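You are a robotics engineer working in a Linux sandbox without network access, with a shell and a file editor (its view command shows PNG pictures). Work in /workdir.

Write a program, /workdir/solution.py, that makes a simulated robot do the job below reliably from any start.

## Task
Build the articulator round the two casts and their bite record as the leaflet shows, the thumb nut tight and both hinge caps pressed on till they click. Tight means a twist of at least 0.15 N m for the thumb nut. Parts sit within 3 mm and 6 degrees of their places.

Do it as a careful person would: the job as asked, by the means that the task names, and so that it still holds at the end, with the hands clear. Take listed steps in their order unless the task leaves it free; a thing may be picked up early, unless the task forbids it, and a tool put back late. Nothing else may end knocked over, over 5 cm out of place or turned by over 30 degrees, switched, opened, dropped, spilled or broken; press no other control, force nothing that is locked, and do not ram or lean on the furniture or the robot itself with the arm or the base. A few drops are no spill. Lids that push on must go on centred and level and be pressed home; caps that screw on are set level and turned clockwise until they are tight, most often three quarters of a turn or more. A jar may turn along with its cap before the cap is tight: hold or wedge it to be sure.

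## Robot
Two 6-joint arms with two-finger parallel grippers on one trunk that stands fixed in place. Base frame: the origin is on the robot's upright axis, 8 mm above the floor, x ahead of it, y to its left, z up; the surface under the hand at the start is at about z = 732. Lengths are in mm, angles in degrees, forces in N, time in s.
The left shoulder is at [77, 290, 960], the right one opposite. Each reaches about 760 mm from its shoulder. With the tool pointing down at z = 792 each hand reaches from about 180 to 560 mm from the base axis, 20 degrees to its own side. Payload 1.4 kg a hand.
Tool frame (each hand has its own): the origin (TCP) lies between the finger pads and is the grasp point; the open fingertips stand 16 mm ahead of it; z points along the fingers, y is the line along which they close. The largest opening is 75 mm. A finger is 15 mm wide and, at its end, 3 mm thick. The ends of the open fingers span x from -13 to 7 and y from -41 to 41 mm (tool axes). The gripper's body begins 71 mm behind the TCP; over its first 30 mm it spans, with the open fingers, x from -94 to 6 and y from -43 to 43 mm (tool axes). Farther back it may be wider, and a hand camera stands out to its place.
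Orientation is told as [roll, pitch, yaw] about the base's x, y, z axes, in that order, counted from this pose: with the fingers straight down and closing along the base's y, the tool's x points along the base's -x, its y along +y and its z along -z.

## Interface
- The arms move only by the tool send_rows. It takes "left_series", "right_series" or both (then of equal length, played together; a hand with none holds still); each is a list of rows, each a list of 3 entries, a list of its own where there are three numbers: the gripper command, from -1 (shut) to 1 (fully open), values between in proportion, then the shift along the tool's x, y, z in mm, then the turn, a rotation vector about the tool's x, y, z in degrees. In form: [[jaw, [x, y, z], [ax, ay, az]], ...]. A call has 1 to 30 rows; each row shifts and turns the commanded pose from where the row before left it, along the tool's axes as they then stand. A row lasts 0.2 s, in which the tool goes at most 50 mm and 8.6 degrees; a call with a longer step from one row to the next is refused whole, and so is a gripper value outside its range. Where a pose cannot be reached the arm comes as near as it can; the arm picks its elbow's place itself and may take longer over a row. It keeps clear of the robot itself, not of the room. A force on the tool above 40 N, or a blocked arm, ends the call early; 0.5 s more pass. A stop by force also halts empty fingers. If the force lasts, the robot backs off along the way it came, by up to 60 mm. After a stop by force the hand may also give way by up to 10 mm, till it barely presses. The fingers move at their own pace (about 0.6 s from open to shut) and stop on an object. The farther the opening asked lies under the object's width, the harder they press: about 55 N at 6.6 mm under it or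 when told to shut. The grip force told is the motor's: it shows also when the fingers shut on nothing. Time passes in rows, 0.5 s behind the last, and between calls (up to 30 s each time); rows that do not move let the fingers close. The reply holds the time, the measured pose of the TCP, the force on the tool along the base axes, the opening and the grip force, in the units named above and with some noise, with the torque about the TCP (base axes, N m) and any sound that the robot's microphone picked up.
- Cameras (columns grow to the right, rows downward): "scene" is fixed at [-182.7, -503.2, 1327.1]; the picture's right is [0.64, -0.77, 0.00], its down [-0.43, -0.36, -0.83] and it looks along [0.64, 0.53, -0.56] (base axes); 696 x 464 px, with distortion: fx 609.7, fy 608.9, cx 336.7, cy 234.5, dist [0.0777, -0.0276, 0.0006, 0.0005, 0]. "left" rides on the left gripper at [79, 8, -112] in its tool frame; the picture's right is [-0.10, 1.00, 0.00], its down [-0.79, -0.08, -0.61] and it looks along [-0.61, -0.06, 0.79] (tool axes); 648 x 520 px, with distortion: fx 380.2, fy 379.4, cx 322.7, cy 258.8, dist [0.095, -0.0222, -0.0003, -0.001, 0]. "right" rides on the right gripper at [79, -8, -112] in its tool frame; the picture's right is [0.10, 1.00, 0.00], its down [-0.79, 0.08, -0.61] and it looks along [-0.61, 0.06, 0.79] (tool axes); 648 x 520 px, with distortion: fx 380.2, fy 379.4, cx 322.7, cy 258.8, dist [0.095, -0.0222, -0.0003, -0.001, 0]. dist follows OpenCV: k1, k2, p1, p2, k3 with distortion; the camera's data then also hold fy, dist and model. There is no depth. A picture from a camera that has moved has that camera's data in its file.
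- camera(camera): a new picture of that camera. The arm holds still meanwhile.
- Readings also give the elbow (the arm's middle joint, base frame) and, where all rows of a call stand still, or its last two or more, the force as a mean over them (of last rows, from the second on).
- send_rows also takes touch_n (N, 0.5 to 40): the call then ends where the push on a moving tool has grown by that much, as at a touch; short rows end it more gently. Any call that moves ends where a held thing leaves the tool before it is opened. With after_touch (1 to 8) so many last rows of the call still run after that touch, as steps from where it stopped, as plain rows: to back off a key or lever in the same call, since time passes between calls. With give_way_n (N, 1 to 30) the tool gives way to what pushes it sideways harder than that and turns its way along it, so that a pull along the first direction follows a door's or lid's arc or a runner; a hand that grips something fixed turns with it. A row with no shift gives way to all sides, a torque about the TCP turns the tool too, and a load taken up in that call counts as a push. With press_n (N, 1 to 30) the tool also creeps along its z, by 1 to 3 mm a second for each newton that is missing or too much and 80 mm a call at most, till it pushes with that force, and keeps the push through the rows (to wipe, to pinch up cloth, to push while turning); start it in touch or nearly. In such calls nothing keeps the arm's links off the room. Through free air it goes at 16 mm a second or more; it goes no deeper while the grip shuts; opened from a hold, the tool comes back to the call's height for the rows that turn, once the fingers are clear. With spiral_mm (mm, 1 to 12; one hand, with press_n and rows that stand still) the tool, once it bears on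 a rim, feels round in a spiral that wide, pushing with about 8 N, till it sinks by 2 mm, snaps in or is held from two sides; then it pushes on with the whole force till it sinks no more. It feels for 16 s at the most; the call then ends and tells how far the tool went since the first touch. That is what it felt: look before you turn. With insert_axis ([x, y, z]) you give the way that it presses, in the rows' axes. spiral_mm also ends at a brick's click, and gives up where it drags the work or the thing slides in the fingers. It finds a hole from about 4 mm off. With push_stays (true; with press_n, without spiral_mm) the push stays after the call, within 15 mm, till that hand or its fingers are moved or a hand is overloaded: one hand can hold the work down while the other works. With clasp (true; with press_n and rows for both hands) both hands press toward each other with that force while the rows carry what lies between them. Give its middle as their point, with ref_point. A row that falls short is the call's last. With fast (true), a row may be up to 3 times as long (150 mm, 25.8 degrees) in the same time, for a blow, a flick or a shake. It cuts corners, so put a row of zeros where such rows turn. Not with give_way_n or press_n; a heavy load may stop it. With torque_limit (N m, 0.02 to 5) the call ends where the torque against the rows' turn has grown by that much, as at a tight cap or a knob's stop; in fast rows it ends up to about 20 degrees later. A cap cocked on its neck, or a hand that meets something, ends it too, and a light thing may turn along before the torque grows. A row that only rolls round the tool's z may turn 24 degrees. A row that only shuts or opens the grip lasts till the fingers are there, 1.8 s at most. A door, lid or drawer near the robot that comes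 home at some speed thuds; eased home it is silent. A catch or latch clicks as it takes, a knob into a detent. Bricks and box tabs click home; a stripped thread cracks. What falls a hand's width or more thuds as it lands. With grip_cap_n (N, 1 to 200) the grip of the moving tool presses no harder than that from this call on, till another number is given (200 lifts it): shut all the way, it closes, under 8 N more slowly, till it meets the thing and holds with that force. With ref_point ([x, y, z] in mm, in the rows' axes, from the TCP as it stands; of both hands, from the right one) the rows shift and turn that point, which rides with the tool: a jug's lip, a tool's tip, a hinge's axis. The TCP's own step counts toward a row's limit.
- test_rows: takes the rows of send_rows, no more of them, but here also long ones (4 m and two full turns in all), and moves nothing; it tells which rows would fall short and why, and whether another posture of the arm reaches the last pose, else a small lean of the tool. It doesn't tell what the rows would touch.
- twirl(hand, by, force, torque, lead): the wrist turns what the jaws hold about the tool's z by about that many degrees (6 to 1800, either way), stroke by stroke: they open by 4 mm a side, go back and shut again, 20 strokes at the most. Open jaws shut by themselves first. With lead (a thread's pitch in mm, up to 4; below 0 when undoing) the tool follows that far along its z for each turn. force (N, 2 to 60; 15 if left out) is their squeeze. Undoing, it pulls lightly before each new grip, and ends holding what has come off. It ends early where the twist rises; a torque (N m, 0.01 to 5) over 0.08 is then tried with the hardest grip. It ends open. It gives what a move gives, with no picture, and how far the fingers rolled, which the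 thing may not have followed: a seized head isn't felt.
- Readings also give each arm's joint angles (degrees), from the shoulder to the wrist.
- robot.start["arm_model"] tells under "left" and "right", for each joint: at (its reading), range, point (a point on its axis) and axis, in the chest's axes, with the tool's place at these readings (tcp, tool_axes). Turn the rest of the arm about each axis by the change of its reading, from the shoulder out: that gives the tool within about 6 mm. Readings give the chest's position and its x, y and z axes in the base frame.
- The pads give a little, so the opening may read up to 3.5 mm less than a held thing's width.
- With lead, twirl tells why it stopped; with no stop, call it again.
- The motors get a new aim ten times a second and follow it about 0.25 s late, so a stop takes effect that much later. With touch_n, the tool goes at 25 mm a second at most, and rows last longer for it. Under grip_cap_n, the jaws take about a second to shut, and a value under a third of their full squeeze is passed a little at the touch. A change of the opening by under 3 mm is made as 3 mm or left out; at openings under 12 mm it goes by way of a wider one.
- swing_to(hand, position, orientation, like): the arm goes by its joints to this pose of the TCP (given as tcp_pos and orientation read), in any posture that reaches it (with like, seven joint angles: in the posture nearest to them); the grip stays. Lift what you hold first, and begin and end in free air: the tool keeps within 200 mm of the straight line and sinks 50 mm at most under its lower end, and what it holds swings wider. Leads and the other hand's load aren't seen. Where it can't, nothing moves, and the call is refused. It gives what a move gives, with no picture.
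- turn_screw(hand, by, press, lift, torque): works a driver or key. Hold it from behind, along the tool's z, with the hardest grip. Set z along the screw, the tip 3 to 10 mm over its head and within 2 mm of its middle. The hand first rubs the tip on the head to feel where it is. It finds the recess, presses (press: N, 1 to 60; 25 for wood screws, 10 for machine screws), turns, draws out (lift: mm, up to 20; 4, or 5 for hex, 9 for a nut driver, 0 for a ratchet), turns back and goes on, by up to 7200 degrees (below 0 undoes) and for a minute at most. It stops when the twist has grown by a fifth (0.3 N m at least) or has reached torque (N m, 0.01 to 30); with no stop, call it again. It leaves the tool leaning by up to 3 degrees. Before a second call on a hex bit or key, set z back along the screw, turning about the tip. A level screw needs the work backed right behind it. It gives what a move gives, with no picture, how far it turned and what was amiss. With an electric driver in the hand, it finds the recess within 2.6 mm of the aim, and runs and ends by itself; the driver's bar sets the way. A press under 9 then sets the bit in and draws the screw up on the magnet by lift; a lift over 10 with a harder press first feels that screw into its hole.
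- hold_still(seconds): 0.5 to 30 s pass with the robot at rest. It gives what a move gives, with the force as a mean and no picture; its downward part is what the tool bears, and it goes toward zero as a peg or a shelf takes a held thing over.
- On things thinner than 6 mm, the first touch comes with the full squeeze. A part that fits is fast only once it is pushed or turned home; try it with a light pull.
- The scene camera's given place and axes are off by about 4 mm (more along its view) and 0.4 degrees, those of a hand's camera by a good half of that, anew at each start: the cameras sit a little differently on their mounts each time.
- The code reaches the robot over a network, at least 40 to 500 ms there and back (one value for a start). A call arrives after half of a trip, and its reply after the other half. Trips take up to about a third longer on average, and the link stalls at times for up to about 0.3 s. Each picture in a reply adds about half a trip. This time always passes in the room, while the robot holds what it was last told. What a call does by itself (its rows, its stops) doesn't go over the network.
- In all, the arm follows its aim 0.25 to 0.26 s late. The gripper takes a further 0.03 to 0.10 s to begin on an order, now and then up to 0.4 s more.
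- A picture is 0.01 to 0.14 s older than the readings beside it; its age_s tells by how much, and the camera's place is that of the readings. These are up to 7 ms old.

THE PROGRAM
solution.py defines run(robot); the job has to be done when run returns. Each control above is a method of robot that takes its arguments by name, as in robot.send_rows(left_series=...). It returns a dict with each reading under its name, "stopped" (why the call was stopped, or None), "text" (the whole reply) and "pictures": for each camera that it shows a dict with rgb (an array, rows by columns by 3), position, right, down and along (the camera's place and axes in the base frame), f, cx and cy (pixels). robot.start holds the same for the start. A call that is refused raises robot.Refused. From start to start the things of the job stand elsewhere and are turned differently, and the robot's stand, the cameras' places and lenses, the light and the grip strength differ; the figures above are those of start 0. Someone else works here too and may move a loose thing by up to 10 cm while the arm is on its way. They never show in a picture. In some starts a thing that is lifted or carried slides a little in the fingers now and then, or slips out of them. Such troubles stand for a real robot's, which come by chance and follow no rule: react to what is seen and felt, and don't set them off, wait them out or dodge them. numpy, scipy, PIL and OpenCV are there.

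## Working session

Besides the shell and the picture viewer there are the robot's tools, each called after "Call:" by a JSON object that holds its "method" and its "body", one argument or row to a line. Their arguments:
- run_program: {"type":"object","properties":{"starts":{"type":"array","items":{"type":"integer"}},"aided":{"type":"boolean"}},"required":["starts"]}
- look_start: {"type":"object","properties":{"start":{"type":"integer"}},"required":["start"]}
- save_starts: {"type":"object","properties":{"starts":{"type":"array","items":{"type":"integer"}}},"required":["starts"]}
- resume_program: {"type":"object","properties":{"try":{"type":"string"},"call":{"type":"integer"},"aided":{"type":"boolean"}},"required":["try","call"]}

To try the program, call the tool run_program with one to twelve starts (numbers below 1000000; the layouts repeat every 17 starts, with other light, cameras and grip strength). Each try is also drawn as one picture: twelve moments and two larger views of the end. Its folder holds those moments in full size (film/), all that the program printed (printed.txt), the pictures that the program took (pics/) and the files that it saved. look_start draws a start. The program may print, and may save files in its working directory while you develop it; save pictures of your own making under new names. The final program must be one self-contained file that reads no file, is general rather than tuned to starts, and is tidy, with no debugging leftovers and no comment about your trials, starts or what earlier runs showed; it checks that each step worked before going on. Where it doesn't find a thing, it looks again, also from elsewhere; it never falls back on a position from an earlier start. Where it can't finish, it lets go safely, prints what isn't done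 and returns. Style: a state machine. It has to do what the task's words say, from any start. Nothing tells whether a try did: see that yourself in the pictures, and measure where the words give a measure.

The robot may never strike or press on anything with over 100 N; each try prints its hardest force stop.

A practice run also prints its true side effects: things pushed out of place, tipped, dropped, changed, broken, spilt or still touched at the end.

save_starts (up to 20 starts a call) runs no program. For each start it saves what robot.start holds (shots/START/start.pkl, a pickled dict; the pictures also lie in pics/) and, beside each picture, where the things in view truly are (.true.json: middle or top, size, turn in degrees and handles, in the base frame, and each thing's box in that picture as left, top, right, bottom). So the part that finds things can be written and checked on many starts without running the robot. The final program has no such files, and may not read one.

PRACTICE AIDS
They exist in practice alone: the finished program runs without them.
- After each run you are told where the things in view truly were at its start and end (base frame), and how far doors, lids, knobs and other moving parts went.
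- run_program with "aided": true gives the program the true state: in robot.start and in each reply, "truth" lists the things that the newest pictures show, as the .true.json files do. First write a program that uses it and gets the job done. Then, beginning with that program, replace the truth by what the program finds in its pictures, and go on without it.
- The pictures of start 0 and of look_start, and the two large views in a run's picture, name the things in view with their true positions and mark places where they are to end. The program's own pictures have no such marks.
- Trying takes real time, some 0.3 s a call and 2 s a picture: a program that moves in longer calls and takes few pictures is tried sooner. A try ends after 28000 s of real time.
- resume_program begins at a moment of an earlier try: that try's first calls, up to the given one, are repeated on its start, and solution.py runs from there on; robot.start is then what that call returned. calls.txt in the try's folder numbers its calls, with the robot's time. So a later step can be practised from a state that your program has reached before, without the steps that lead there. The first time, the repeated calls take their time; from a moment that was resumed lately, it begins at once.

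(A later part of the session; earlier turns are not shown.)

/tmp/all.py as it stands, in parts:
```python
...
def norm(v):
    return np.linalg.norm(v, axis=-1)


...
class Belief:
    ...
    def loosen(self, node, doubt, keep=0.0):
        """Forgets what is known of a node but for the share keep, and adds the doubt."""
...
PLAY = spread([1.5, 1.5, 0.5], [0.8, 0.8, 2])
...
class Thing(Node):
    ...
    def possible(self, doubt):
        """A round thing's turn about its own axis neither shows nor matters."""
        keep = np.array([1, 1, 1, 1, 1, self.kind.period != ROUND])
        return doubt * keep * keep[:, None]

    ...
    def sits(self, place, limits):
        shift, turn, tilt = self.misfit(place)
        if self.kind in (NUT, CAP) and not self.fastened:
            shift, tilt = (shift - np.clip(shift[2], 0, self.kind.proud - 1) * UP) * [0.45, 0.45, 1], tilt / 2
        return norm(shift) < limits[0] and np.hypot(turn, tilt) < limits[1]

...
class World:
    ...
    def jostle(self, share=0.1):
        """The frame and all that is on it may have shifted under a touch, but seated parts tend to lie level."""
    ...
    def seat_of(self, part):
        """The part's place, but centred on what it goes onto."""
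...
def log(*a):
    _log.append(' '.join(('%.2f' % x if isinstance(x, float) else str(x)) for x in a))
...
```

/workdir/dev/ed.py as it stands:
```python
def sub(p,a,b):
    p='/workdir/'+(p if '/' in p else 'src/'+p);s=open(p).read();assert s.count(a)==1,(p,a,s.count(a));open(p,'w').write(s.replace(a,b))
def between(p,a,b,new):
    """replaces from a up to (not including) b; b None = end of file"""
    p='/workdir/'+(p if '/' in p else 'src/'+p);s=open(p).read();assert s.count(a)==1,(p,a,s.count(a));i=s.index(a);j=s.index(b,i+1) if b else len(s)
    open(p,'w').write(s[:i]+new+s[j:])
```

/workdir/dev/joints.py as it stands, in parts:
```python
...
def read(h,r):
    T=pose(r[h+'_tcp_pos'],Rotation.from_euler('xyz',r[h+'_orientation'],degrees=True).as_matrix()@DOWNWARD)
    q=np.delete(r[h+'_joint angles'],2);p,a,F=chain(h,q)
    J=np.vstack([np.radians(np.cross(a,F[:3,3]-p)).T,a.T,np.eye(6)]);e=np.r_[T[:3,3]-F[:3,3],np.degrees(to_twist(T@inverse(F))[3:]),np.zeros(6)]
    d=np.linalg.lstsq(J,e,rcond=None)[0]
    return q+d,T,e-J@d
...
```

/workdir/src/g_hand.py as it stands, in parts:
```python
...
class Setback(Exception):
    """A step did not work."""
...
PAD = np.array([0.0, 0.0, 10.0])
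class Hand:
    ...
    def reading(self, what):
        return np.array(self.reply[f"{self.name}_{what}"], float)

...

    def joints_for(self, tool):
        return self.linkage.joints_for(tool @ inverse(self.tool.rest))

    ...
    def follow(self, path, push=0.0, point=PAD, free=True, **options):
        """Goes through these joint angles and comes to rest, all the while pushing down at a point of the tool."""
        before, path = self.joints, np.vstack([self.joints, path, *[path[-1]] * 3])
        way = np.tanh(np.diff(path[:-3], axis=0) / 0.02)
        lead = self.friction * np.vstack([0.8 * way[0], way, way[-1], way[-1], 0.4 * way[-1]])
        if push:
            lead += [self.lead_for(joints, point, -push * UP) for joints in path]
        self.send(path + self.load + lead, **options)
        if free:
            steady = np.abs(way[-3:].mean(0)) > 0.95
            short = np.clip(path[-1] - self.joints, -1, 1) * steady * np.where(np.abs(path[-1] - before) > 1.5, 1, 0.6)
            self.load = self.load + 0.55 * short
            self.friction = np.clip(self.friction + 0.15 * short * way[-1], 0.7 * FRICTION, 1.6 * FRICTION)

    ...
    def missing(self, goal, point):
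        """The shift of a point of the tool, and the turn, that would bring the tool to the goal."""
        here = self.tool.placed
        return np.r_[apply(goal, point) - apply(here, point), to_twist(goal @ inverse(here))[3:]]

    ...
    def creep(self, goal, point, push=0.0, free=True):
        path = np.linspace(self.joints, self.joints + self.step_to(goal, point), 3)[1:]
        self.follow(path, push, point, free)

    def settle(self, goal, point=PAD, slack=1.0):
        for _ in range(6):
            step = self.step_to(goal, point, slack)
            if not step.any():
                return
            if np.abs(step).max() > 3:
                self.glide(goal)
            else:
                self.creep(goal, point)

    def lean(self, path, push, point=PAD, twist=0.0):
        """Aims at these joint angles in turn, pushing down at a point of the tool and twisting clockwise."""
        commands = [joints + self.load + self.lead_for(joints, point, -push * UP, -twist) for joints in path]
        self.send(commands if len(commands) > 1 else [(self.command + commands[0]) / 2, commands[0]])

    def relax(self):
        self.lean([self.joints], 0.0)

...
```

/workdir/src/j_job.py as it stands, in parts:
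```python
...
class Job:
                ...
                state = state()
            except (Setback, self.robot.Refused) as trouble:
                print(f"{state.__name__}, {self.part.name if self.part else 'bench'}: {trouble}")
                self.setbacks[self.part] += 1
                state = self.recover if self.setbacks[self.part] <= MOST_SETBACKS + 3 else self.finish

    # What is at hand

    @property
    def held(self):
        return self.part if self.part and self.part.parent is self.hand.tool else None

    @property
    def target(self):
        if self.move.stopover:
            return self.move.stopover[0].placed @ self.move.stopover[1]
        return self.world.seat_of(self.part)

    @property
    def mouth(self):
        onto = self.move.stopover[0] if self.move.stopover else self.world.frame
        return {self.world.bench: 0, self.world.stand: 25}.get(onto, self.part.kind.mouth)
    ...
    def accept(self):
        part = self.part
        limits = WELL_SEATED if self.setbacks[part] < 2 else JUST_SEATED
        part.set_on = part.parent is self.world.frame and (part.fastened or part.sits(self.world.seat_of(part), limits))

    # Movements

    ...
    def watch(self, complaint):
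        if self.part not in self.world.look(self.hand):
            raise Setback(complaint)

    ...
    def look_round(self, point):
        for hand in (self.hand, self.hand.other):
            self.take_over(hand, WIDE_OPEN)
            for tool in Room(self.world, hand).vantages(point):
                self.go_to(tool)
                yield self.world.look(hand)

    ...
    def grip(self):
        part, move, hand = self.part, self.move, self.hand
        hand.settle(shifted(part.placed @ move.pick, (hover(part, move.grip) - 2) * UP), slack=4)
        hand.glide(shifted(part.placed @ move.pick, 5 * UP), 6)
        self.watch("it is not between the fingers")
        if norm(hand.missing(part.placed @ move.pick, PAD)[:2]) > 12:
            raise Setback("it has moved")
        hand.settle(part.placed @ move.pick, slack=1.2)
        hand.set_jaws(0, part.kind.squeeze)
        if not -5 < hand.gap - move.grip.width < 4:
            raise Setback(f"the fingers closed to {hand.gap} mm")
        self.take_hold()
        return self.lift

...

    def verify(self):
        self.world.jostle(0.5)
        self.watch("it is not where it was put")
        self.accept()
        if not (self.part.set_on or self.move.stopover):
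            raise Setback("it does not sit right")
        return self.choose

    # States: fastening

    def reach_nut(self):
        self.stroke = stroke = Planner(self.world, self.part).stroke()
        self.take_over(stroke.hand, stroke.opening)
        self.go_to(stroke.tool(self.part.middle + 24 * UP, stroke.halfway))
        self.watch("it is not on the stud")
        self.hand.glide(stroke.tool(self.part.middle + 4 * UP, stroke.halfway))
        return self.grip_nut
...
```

```bash
cd /workdir && cat dev/wrapper.py dev/build.py dev/ed.py dev/snap.py dev/drops.py dev/x_drop.py dev/truth.py dev/lib.py
```

```text
# ---- development wrapper: logging only ----
import pickle, time, traceback, io, os
np.set_printoptions(suppress=True, linewidth=220, precision=2)
RESUME = None
_log = []
_T0 = time.process_time()
def log(*a):
    _log.append(' '.join(('%.2f' % x if isinstance(x, float) else str(x)) for x in a))
def tw(a):
    return to_twist(a) * [1, 1, 1, 57.3, 57.3, 57.3]
class Spy:
    def __init__(s, robot):
        s.r = robot; s.start = robot.start; s.Refused = robot.Refused; s.n = 0; s.pics = 0; s.calls = []; s.truth = {}; s.clock = 0; s.last = robot.start
    def __getattr__(s, name):
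        f = getattr(s.r, name)
        def g(**k):
            try: rep = f(**k)
            except s.Refused as e:
                log('   REFUSED', name, e); raise
            s.n += 1; s.pics += name == 'camera'
            s.calls.append((name, k, {a: b for a, b in rep.items() if a != 'pictures'}))
            if name == 'camera': s.truth = rep.get('truth', [])
            if 'clock' in rep: s.clock = rep['clock']; s.last = rep
            odd = {a: b for a, b in rep.items() if b and not a.startswith(('left_', 'right_', 'chest', 'left joints', 'right joints')) and a not in ('text', 'truth', 'pictures', 'clock')}
            if odd: log('   #%d' % s.n, name, odd)
            return rep
        return g
_study = Sight.study; _fit = Sight.fit; _learn = Sight.learn; _track = Sight.track
def study(s):
    s.fits = {}; s.learned = {}; t = time.process_time()
    before = {x: (x.found, s.belief.expect(s.camera, x)[0]) for x in s.world.things if x.parent}
    out = _study(s)
    spy = s.world.robot
    im = (255 * (s.view.rgb[..., ::-1] / 255.) ** .8).astype(np.uint8); im = cv2.resize(im, None, fx=1.5, fy=1.5, interpolation=cv2.INTER_CUBIC)
    words = []
    for x, f in {**s.fits, **s.learned}.items():
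        if f.seen < 0.2: continue
        words.append('%s%s %d/%d' % ('' if x in out else '!', ('+' if x in out and not before.get(x, [0])[0] else '') + x.name[0] + x.name.split()[-1][:3], f.score * 100, f.seen * 100))
        o = f.outline; miss, clear = o.misses(f.at, .7)
        for p, m, c in zip(s.view.project(apply(f.at, o.points)), miss, clear):
            q = (p + .5) * 1.5 - .5
            cv2.circle(im, (int(q[0] * 16), int(q[1] * 16)), 9, ((0, 255, 0) if x in out else (0, 255, 255)) if abs(m) < 1 and c > .3 else (0, 0, 255), -1, cv2.LINE_AA, 4)
    cv2.imwrite('v%04d.jpg' % spy.n, im[::-1, ::-1], [cv2.IMWRITE_JPEG_QUALITY, 88])
    log('  look #%d p%d %s %.1fs' % (spy.n, spy.pics, s.hand.name[0], time.process_time() - t), ', '.join(words))
    for x in (s.world.frame, JOB.part):
        if x in out and x in before: log('      surprise', x.name, tw(inverse(before[x][1]) @ s.belief.expect(s.camera, x)[0]))
    if JOB.part and JOB.part.kind is NUT and not JOB.held and JOB.part.parent is s.world.frame: log('      NUT', *[tw(inverse(s.world.frame.placed @ x.seat) @ x.placed).round(1) for x in (JOB.part, s.world.named['arm'], s.world.named['upper cast'], s.world.named['bite record'])])
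    if JOB.held: log('      to target', tw(inverse(JOB.target) @ JOB.part.placed))
    return out
def fit(s, thing, *a):
    f = _fit(s, thing, *a)
    if not a: s.fits[thing] = f
    return f
def learn(s, thing, f):
    s.learned[thing] = f; return _learn(s, thing, f)
Sight.study, Sight.fit, Sight.learn = study, fit, learn
_creep = Hand.creep; _follow = Hand.follow; _jaws = Hand.set_jaws
D6 = np.array([1, 1, 1, 57.3, 57.3, 57.3])
def creep(s, goal, point, push=0.0, free=True, **k):
    a = s.missing(goal, point) * D6; q = s.joints; _creep(s, goal, point, push, free, **k)
    log('    creep #%d' % s.robot.n, a.round(1), '->', (s.missing(goal, point) * D6).round(1), 'dq', (s.joints - q).round(2), 'F', s.reading('ft_force'), *(['push %.1f h %.2f' % (push, JOB.height)] if JOB.held and not free else []))
def follow(s, path, *a, **k):
    _follow(s, path, *a, **k)
    if len(path) > 2: log('    follow #%d' % s.robot.n, s.name[0], len(path), s.tool.placed[:3, 3].round(0), 'q', s.joints.round(0), 'err', s.joints - path[-1], 'load', s.load, 'fr', s.friction)
_send = Hand.send
def send(s, c, **k):
    import sys
    who = sys._getframe(2).f_code.co_name; a = s.tool.placed; _send(s, c, **k)
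    if who in ('tighten', 'press'): log('    %s #%d' % (who, s.robot.n), 'moved', (-s.missing(a, PAD) * D6).round(1), 'lag6 %.2f' % (s.command - s.joints - s.load)[5], 'F', s.reading('ft_force'), 'T', s.reading('torque'), s.gap)
Hand.send = send
def jaws(s, *a, **k):
    _jaws(s, *a, **k); log('    jaws #%d' % s.robot.n, a, s.gap, s.reading('grip_force'), 'F', s.reading('ft_force'))
Hand.creep, Hand.follow, Hand.set_jaws = creep, follow, jaws
_CONST = lambda: {k: v for k, v in globals().items() if isinstance(v, (Kind, type)) and getattr(v, '__module__', None) == Kind.__module__}
class _P(pickle.Pickler):
    def persistent_id(s, o):
        if isinstance(o, Spy): return 'robot'
        if not hasattr(s, 'ids'):
            s.ids = {id(v): k for k, v in _CONST().items()}; s.ids.update({id(v.shape): k + '.shape' for k, v in _CONST().items() if isinstance(v, Kind)})
        return s.ids.get(id(o))
class _U(pickle.Unpickler):
    def persistent_load(s, k): return s.spy if k == 'robot' else eval(k)
def snapshot(job, name):
    for h in job.world.hands: h.reply = {k: v for k, v in h.reply.items() if k != 'pictures'}
    with open('s%04d_%s.pkl' % (job.robot.n, name), 'wb') as f: _P(f, 1).dump(job)
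def _state(name):
    f = getattr(Job, name)
    @functools.wraps(f)
    def g(s):
        log('%s %s #%d t=%.0f cpu=%.0f' % (name.upper(), s.part.name if s.part else '', s.robot.n, s.robot.clock, time.process_time() - _T0))
        if name in SNAP: snapshot(s, name)
        try: out = f(s)
        except Exception as e:
            log('  SETBACK', repr(e)); raise
        finally: open('log.txt', 'w').write('\n'.join(_log) + '\n')
        if name == 'plan' and s.move: log('   ', s.move.hand.name, s.move.grip, 'tilt %.0f cost %.1f' % (np.degrees(np.arcsin(-s.move.pick[2, 0])), s.move.cost), 'stopover' if s.move.stopover else '')
        if name == 'verify': log('    seat error', tw(inverse(s.world.frame.placed @ s.part.seat) @ s.part.placed))
        if name in ('survey', 'finish'):
            for x in s.world.things: log('   ', x.name, x.found, x.done, x.middle.round(1), '%.1f %.1f' % (wrap(yaw_of(x.placed) - 90), tilt_of(x.placed)))
            if name == 'finish':
                for x in s.world.parts: log('    MISFIT', x.name, tw(inverse(s.world.place_of(x)) @ x.placed).round(1))
            log('    bench', s.world.bench.placed[2, 3])
        return out
    setattr(Job, name, g)
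SNAP = ('choose', 'lift', 'insert', 'tighten', 'recover', 'inspect')
STATES = 'prepare survey search choose plan approach grip lift carry insert true_up release verify reach_nut grip_nut straighten_cast slacken tighten open_nut centre_arm press check_cap put_down recover inspect finish'.split()
def run(robot):
    global JOB
    for n in STATES:
        if hasattr(Job, n): _state(n)
    spy = Spy(robot); pickle.dump({k: v for k, v in robot.start.items() if k != 'pictures'}, open('start.pkl', 'wb'))
    try:
        if RESUME:
            u = _U(open(RESUME, 'rb')); u.spy = spy; JOB = u.load()
            n, name = os.path.basename(RESUME)[1:-4].split('_', 1); spy.n = int(n)
            JOB.prepare = getattr(JOB, name)
        else: JOB = Job(spy)
        JOB.run()
    except Exception: log(traceback.format_exc()); print(traceback.format_exc()[-700:])
    open('log.txt', 'w').write('\n'.join(_log) + '\n'); pickle.dump(spy.calls, open('calls.pkl', 'wb'))
    print('calls %d pics %d clock %.0f cpu %.0f' % (spy.n, spy.pics, spy.clock, time.process_time() - _T0))
"""python3 dev/build.py [final] [extra.py ...]: concatenates src (and the dev wrapper) into solution.py"""
import glob,sys
text=''.join(open(f).read().rstrip('\n')+'\n\n\n' for f in sorted(glob.glob('/workdir/src/*.py')))
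if 'final' not in sys.argv:
    text+=open('/workdir/dev/wrapper.py').read()
    for f in sys.argv[1:]: text+='\n\n'+open(f).read()
open('/workdir/solution.py','w').write(text.rstrip('\n')+'\n')
compile(text,'solution.py','exec');print(text.count('\n'),'lines')
def sub(p,a,b):
    p='/workdir/'+(p if '/' in p else 'src/'+p);s=open(p).read();assert s.count(a)==1,(p,a,s.count(a));open(p,'w').write(s.replace(a,b))
def between(p,a,b,new):
    """replaces from a up to (not including) b; b None = end of file"""
    p='/workdir/'+(p if '/' in p else 'src/'+p);s=open(p).read();assert s.count(a)==1,(p,a,s.count(a));i=s.index(a);j=s.index(b,i+1) if b else len(s)
    open(p,'w').write(s[:i]+new+s[j:])
"""from snap import * ; job=load('runs/X/s....pkl')"""
import sys,os,glob,json,re,pickle,time
os.environ['OPENBLAS_NUM_THREADS']='1'
text=''.join(open(f).read()+'\n' for f in sorted(glob.glob('/workdir/src/*.py')))+open('/workdir/dev/wrapper.py').read()
open('/tmp/all.py','w').write(text);exec(compile(text,'/tmp/all.py','exec'))
def pic(f):
    d=json.load(open(f[:-3]+'json'));d['rgb']=cv2.imread(f)[...,::-1];return d
class Fake:
    Refused=RuntimeError;pics=0;clock=0;truth=[];n=0
    def camera(s,camera): return {'pictures':{camera:pic(s.file)}}
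def load(f):
    u=_U(open(os.path.join('/workdir',f),'rb'));u.spy=Fake();j=u.load();globals()['JOB']=j
    for h in j.world.hands: h.sounds=[]
    return j
"""list of the drop cases of run 024: (run, call, part name, [(call, hand, file, truth)])"""
from snap import *
TRUE={'incisal table':'incisal table','mounting plate':'mounting plate','lower cast':'yellow lower cast','bite record':'bite record','upper cast':'green upper cast','left post':'fork post','right post':'fork post','arm':'articulator arm','thumb nut':'thumb nut','left cap':'hinge cap','right cap':'hinge cap','incisal pin':'incisal pin'}
def sights(f,limit=2):
    """replays the calls after a snapshot; yields (job, Sight, truth list, call)"""
    d=os.path.dirname(f);n=int(os.path.basename(f)[1:5]);calls=pickle.load(open(d+'/calls.pkl','rb'))
    first=int(open(d+'/log.txt').readline().split('#')[1].split()[0])
    files=[f for f in sorted(glob.glob(d+'/pics/*.png'),key=lambda f:int(os.path.basename(f).split('_')[0])) if '/000_' not in f]
    files=files[-sum(c[0]=='camera' for c in calls):]
    j=load(f);w=j.world;k=sum(c[0]=='camera' for c in calls[:n-first]);got=0
    for i,(what,a,rep) in list(enumerate(calls))[n-first:]:
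        w.robot.n=first+i+1
        if what!='camera': getattr(w,a.get('hand') or ('left' if 'left_series' in a else 'right')).take(rep);continue
        w.robot.file=files[k];k+=1;h=getattr(w,a['camera']);yield j,Sight(w,h,h.picture()),rep.get('truth',[]),first+i+1
        got+=1
        if got==limit: return
import random
def choose(self):
    w=self.world;rng=random.Random(int(w.frame.middle[0]*1000))
    for part in sorted(w.parts,key=lambda p:p.name not in IN_STAND):
        if not part.found: continue
        try:
            self.part=part
            h=Planner(w,part).holds(part.placed);self.move=Planner.join(h,h)
            if self.move.hand is None: continue
            self.approach();self.grip();hand=self.hand
            up=rng.choice((50,80,80,120));self.rise(up+20*(part.name in IN_STAND))
            grid=apply(w.site,np.array(list(itertools.product(np.arange(-120,100,20),np.arange(-400,401,20),[0]))))
            free=np.min([(np.c_[grid+8*UP,np.ones(len(grid))]@p.T).max(1) for p in Room(w,hand,part).things],0)
            spots=grid[(free>35)&(norm((grid-part.middle)[:,:2])>50)&(grid[:,1]*SIDE[hand.name]>-100)];s=spots[np.argmin(norm(spots-part.middle)+.5*norm(spots[:,:2]-[380,0]))]
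            path=hand.line(hand.joints,np.clip(hand.joints_for(shifted(hand.tool.placed,(s-part.middle)*[1,1,0])),JOINT_LOW+2,JOINT_HIGH-2),18)
            rows=[r for q in list(path)+[path[-1]]*2 for r in hand.rows_to(q+hand.load)]
            hand.opening=min(hand.gap+5,75)
            for r in rows[-3:]: r[0]=2*hand.opening/75-1
            hand.take(self.robot.send_rows(**{hand.name+'_series':rows}))
            where=np.r_[part.middle[:2],w.bench.placed[2,3]]
            part.attach(w.bench,inverse(w.bench.placed)@part.placed,ANYWHERE);part.found=False
            self.rise(30);snapshot(self,'dropped');t=[]
            for seen in itertools.islice(self.look_round(where),2):
                t+=[x for x in self.robot.truth if x['name'].split()[-1]==part.name.split()[-1] and part.name.split()[0] in x['name']+' left right arm' and norm(x['centre']-where)<150]
            t=min(t,key=lambda x:norm(x['centre']-where),default=None)
            print(part.name,up,t and (round(norm((t['centre']-where)[:2])),round(t['centre'][2]-where[2]),t['tilt']),part.found,end='; ')
        except (Setback,self.robot.Refused) as e:
            print(part.name,e,end='; ')
            if self.held: part.attach(w.bench,inverse(w.bench.placed)@part.placed,ANYWHERE);part.found=False
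            self.hand.synchronise();self.hand.set_jaws(75);self.rise(40)
    snapshot(self,'alldropped')
    for _ in self.look_over_bench(w.hands): pass
Job.choose=choose;SNAP=()
"""python3 dev/truth.py run [from [to]] : true poses of parts on the frame (frame axes, minus nominal), printed when they change; 'end' = last only"""
import pickle,sys,numpy as np
NOM={'incisal table':(-62.5,0,7),'mounting plate':(9,0,6),'yellow lower cast':(8.5,0,29),'bite record':(7,0,50),'green upper cast':(8.5,0,82),'fork post':(66,55,51),'articulator arm':(-1,0,94),'thumb nut':(9,0,107),'hinge cap':(66,55,109),'incisal pin':(-62.5,0,69)}
def states(run):
    calls=pickle.load(open(f'/workdir/runs/{run}/calls.pkl','rb'));fr=None;st={}
    first=int(open(f'/workdir/runs/{run}/log.txt').readline().split('#')[1].split()[0])
    for i,(n,k,r) in enumerate(calls):
        if n!='camera' or 'truth' not in r: continue
        for t in r['truth']:
            if t['name']=='articulator frame': fr=t
        if not fr: continue
        a=np.radians(fr['yaw']+90);R=np.array([[np.cos(a),np.sin(a),0],[-np.sin(a),np.cos(a),0],[0,0,1]])
        for t in r['truth']:
            if t['name'] not in NOM: continue
            p=R@(np.array(t['centre'])-fr['centre']);nom=np.array(NOM[t['name']],float);name=t['name'].split()[-1][:3] if 'cast' not in t['name'] else t['name'].split()[1][:3]
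            if nom[1]: name=('L' if p[1]>0 else 'R')+name;nom[1]*=np.sign(p[1])
            per=180 if name[-3:] in('pos','pla') else 360
            if np.linalg.norm(p-nom)<14: st[name]=(*np.round(p-nom).astype(int).tolist(),0 if name[-3:] in('tab','nut','cap','pin') else int((t['yaw']-fr['yaw']+per/2)%per-per/2),int(t['tilt']))
        st['frame']=(*[int(v) for v in fr['centre']],int(fr['yaw']),0)
        yield first+i+1,dict(st)
fmt=lambda k,v:'%s %d,%d,%d%s%s'%(k,*v[:3],' y%d'%v[3] if v[3] else '',' t%d'%v[4] if v[4] else '')
if __name__=='__main__':
    if sys.argv[1]=='end':
        for run in sys.argv[2:]:
            run=run.rstrip('/').split('/')[-1];n,st=list(states(run))[-1];print(run,' | '.join(fmt(k,v) for k,v in st.items() if k!='frame'))
    else:
        a,b=(list(map(int,sys.argv[2:]))+[9999])[:2] if len(sys.argv)>2 else (0,9999);old={}
        for n,st in states(sys.argv[1]):
            if not a<=n<=b: continue
            ch=[fmt(k,v) for k,v in st.items() if old.get(k)!=v];old=st
            if ch: print(n,' | '.join(ch))
import os;os.environ["OPENBLAS_NUM_THREADS"]="1"
import glob,os,pickle,sys,json,time
_here=os.path.dirname(os.path.abspath(__file__))
for _f in sorted(glob.glob(_here+'/../src/*.py')): exec(compile(open(_f).read(),_f,'exec'))
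np.set_printoptions(suppress=True,linewidth=200,precision=2)
```

```bash
cd /workdir && python3 - <<'E'
import glob,re,numpy as np
np.set_printoptions(suppress=True,precision=2,linewidth=200)
for d in sorted(glob.glob('runs/021_start*'))+sorted(glob.glob('runs/024_start*')):
    try: t=open(d+'/log.txt').read()
    except: continue
    L=np.array([[float(x) for x in m.split()] for m in re.findall(r'load \[([^\]]*)\]',t)])
    E=np.array([[float(x) for x in m.split()] for m in re.findall(r'err \[([^\]]*)\]',t)])
    F=np.array([np.linalg.norm([float(x) for x in m.split()]) for m in re.findall(r'creep .* F \[([^\]]*)\]\n',t)])
    print(d[5:],'load',L.min(0),L.max(0),'err99',np.percentile(abs(E),99,axis=0),'F',np.percentile(F,[50,95,100]))
E
```

```text
021_start10 load [-0.34 -0.41 -3.63 -0.71 -0.41 -0.67] [0.48 1.5  0.22 2.1  0.41 0.41] err99 [0.5  1.58 1.28 1.   0.63 0.61] F [1.88 3.58 4.87]
021_start11 load [-0.6  -0.9  -0.84 -1.   -0.33 -0.55] [0.19 0.7  2.08 0.91 0.57 0.19] err99 [0.39 1.44 1.92 0.99 0.48 0.46] F [1.62 3.56 5.64]
021_start6 load [-0.83 -0.85 -1.86 -0.73 -0.74 -1.02] [0.12 1.57 0.99 2.14 0.42 1.33] err99 [0.3  1.67 1.24 1.63 0.49 0.49] F [1.76 5.48 8.55]
021_start7 load [-0.28 -1.04 -1.7  -0.59 -0.31 -0.7 ] [0.38 0.68 0.32 1.26 0.68 1.45] err99 [0.52 1.15 1.34 1.04 0.73 0.88] F [1.63 4.07 5.84]
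021_start8 load [-0.35 -0.85 -1.32 -0.72 -0.33 -0.54] [0.79 0.5  1.01 0.46 0.67 1.39] err99 [0.48 1.43 1.15 1.06 0.58 0.63] F [1.57 3.82 5.46]
021_start9 load [-0.53 -1.23 -1.08 -1.   -0.26 -0.48] [0.35 0.54 1.56 0.4  0.7  1.22] err99 [0.48 1.51 1.27 0.83 0.5  0.87] F [1.52 3.35 3.94]
024_start13 load [-0.63 -0.57 -1.04 -0.41 -0.25 -0.42] [0.29 0.68 0.36 1.09 0.25 0.26] err99 [0.61 1.25 1.18 0.97 0.44 0.6 ] F [1.9  3.77 4.13]
024_start14 load [-0.86 -0.46 -1.77 -3.2  -0.28 -0.42] [0.28 3.29 1.04 1.01 1.13 0.23] err99 [0.54 3.46 1.25 2.77 0.74 0.59] F [ 1.8  19.65 24.76]
024_start15 load [-0.46 -0.83 -1.36 -4.56 -0.39 -0.71] [0.42 3.93 2.08 1.3  0.48 0.39] err99 [0.54 3.24 1.52 4.09 0.47 0.52] F [ 1.53  3.63 19.4 ]
024_start16 load [-0.22 -0.75 -1.09 -0.39 -0.31 -0.31] [0.44 1.06 0.37 0.88 0.36 0.33] err99 [0.48 1.94 1.48 1.04 0.57 0.62] F [1.75 4.76 5.85]
```

```bash
cd /workdir && cp -r src bak/src_c && cd dev && python3 - <<'E'
from ed import *
sub('g_hand.py','''    def joints_for(self, tool):
        return self.linkage''','''    @property
    def blocked(self):
        return norm(self.reading("ft_force")) > 12

    def joints_for(self, tool):
        return self.linkage''')
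sub('g_hand.py','''        if free:
            steady''','''        if free and not self.blocked:
            steady''')
sub('g_hand.py','self.load = self.load + 0.55 * short','self.load = np.clip(self.load + 0.55 * short, -2.5, 2.5)')
sub('g_hand.py','''                self.creep(goal, point)

''','''                self.creep(goal, point)
            if self.blocked:
                self.relax()
                raise Setback("the hand has met something")

''')
sub('j_job.py','''(part.fastened or part.sits(self.world.seat_of(part), limits))
''','''(part.fastened or part.sits(self.world.seat_of(part), limits))
        return part.set_on
''')
sub('j_job.py','''        hand.settle(part.placed @ move.pick, slack=1.2)
''','''        hand.settle(part.placed @ move.pick, slack=1.2)
        if norm(hand.missing(part.placed @ move.pick, PAD)[:3]) > 4:
            raise Setback("the fingers do not get round it")
''')
between('j_job.py','    def verify(self):','    # States: fastening','''    def verify(self):
        part = self.part
        self.world.jostle(0.5)
        self.watch("it is not where it was put")
        if self.move.stopover or self.accept():
            return self.choose
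        self.world.belief.loosen(part, part.possible(PLAY), 1.0)
        for _ in itertools.islice(self.look_round(part.middle), 2):
            pass
        if not self.accept():
            raise Setback("it does not sit right")
        return self.choose

''')
E
cd .. && python3 dev/build.py
```

```text
2205 lines
```

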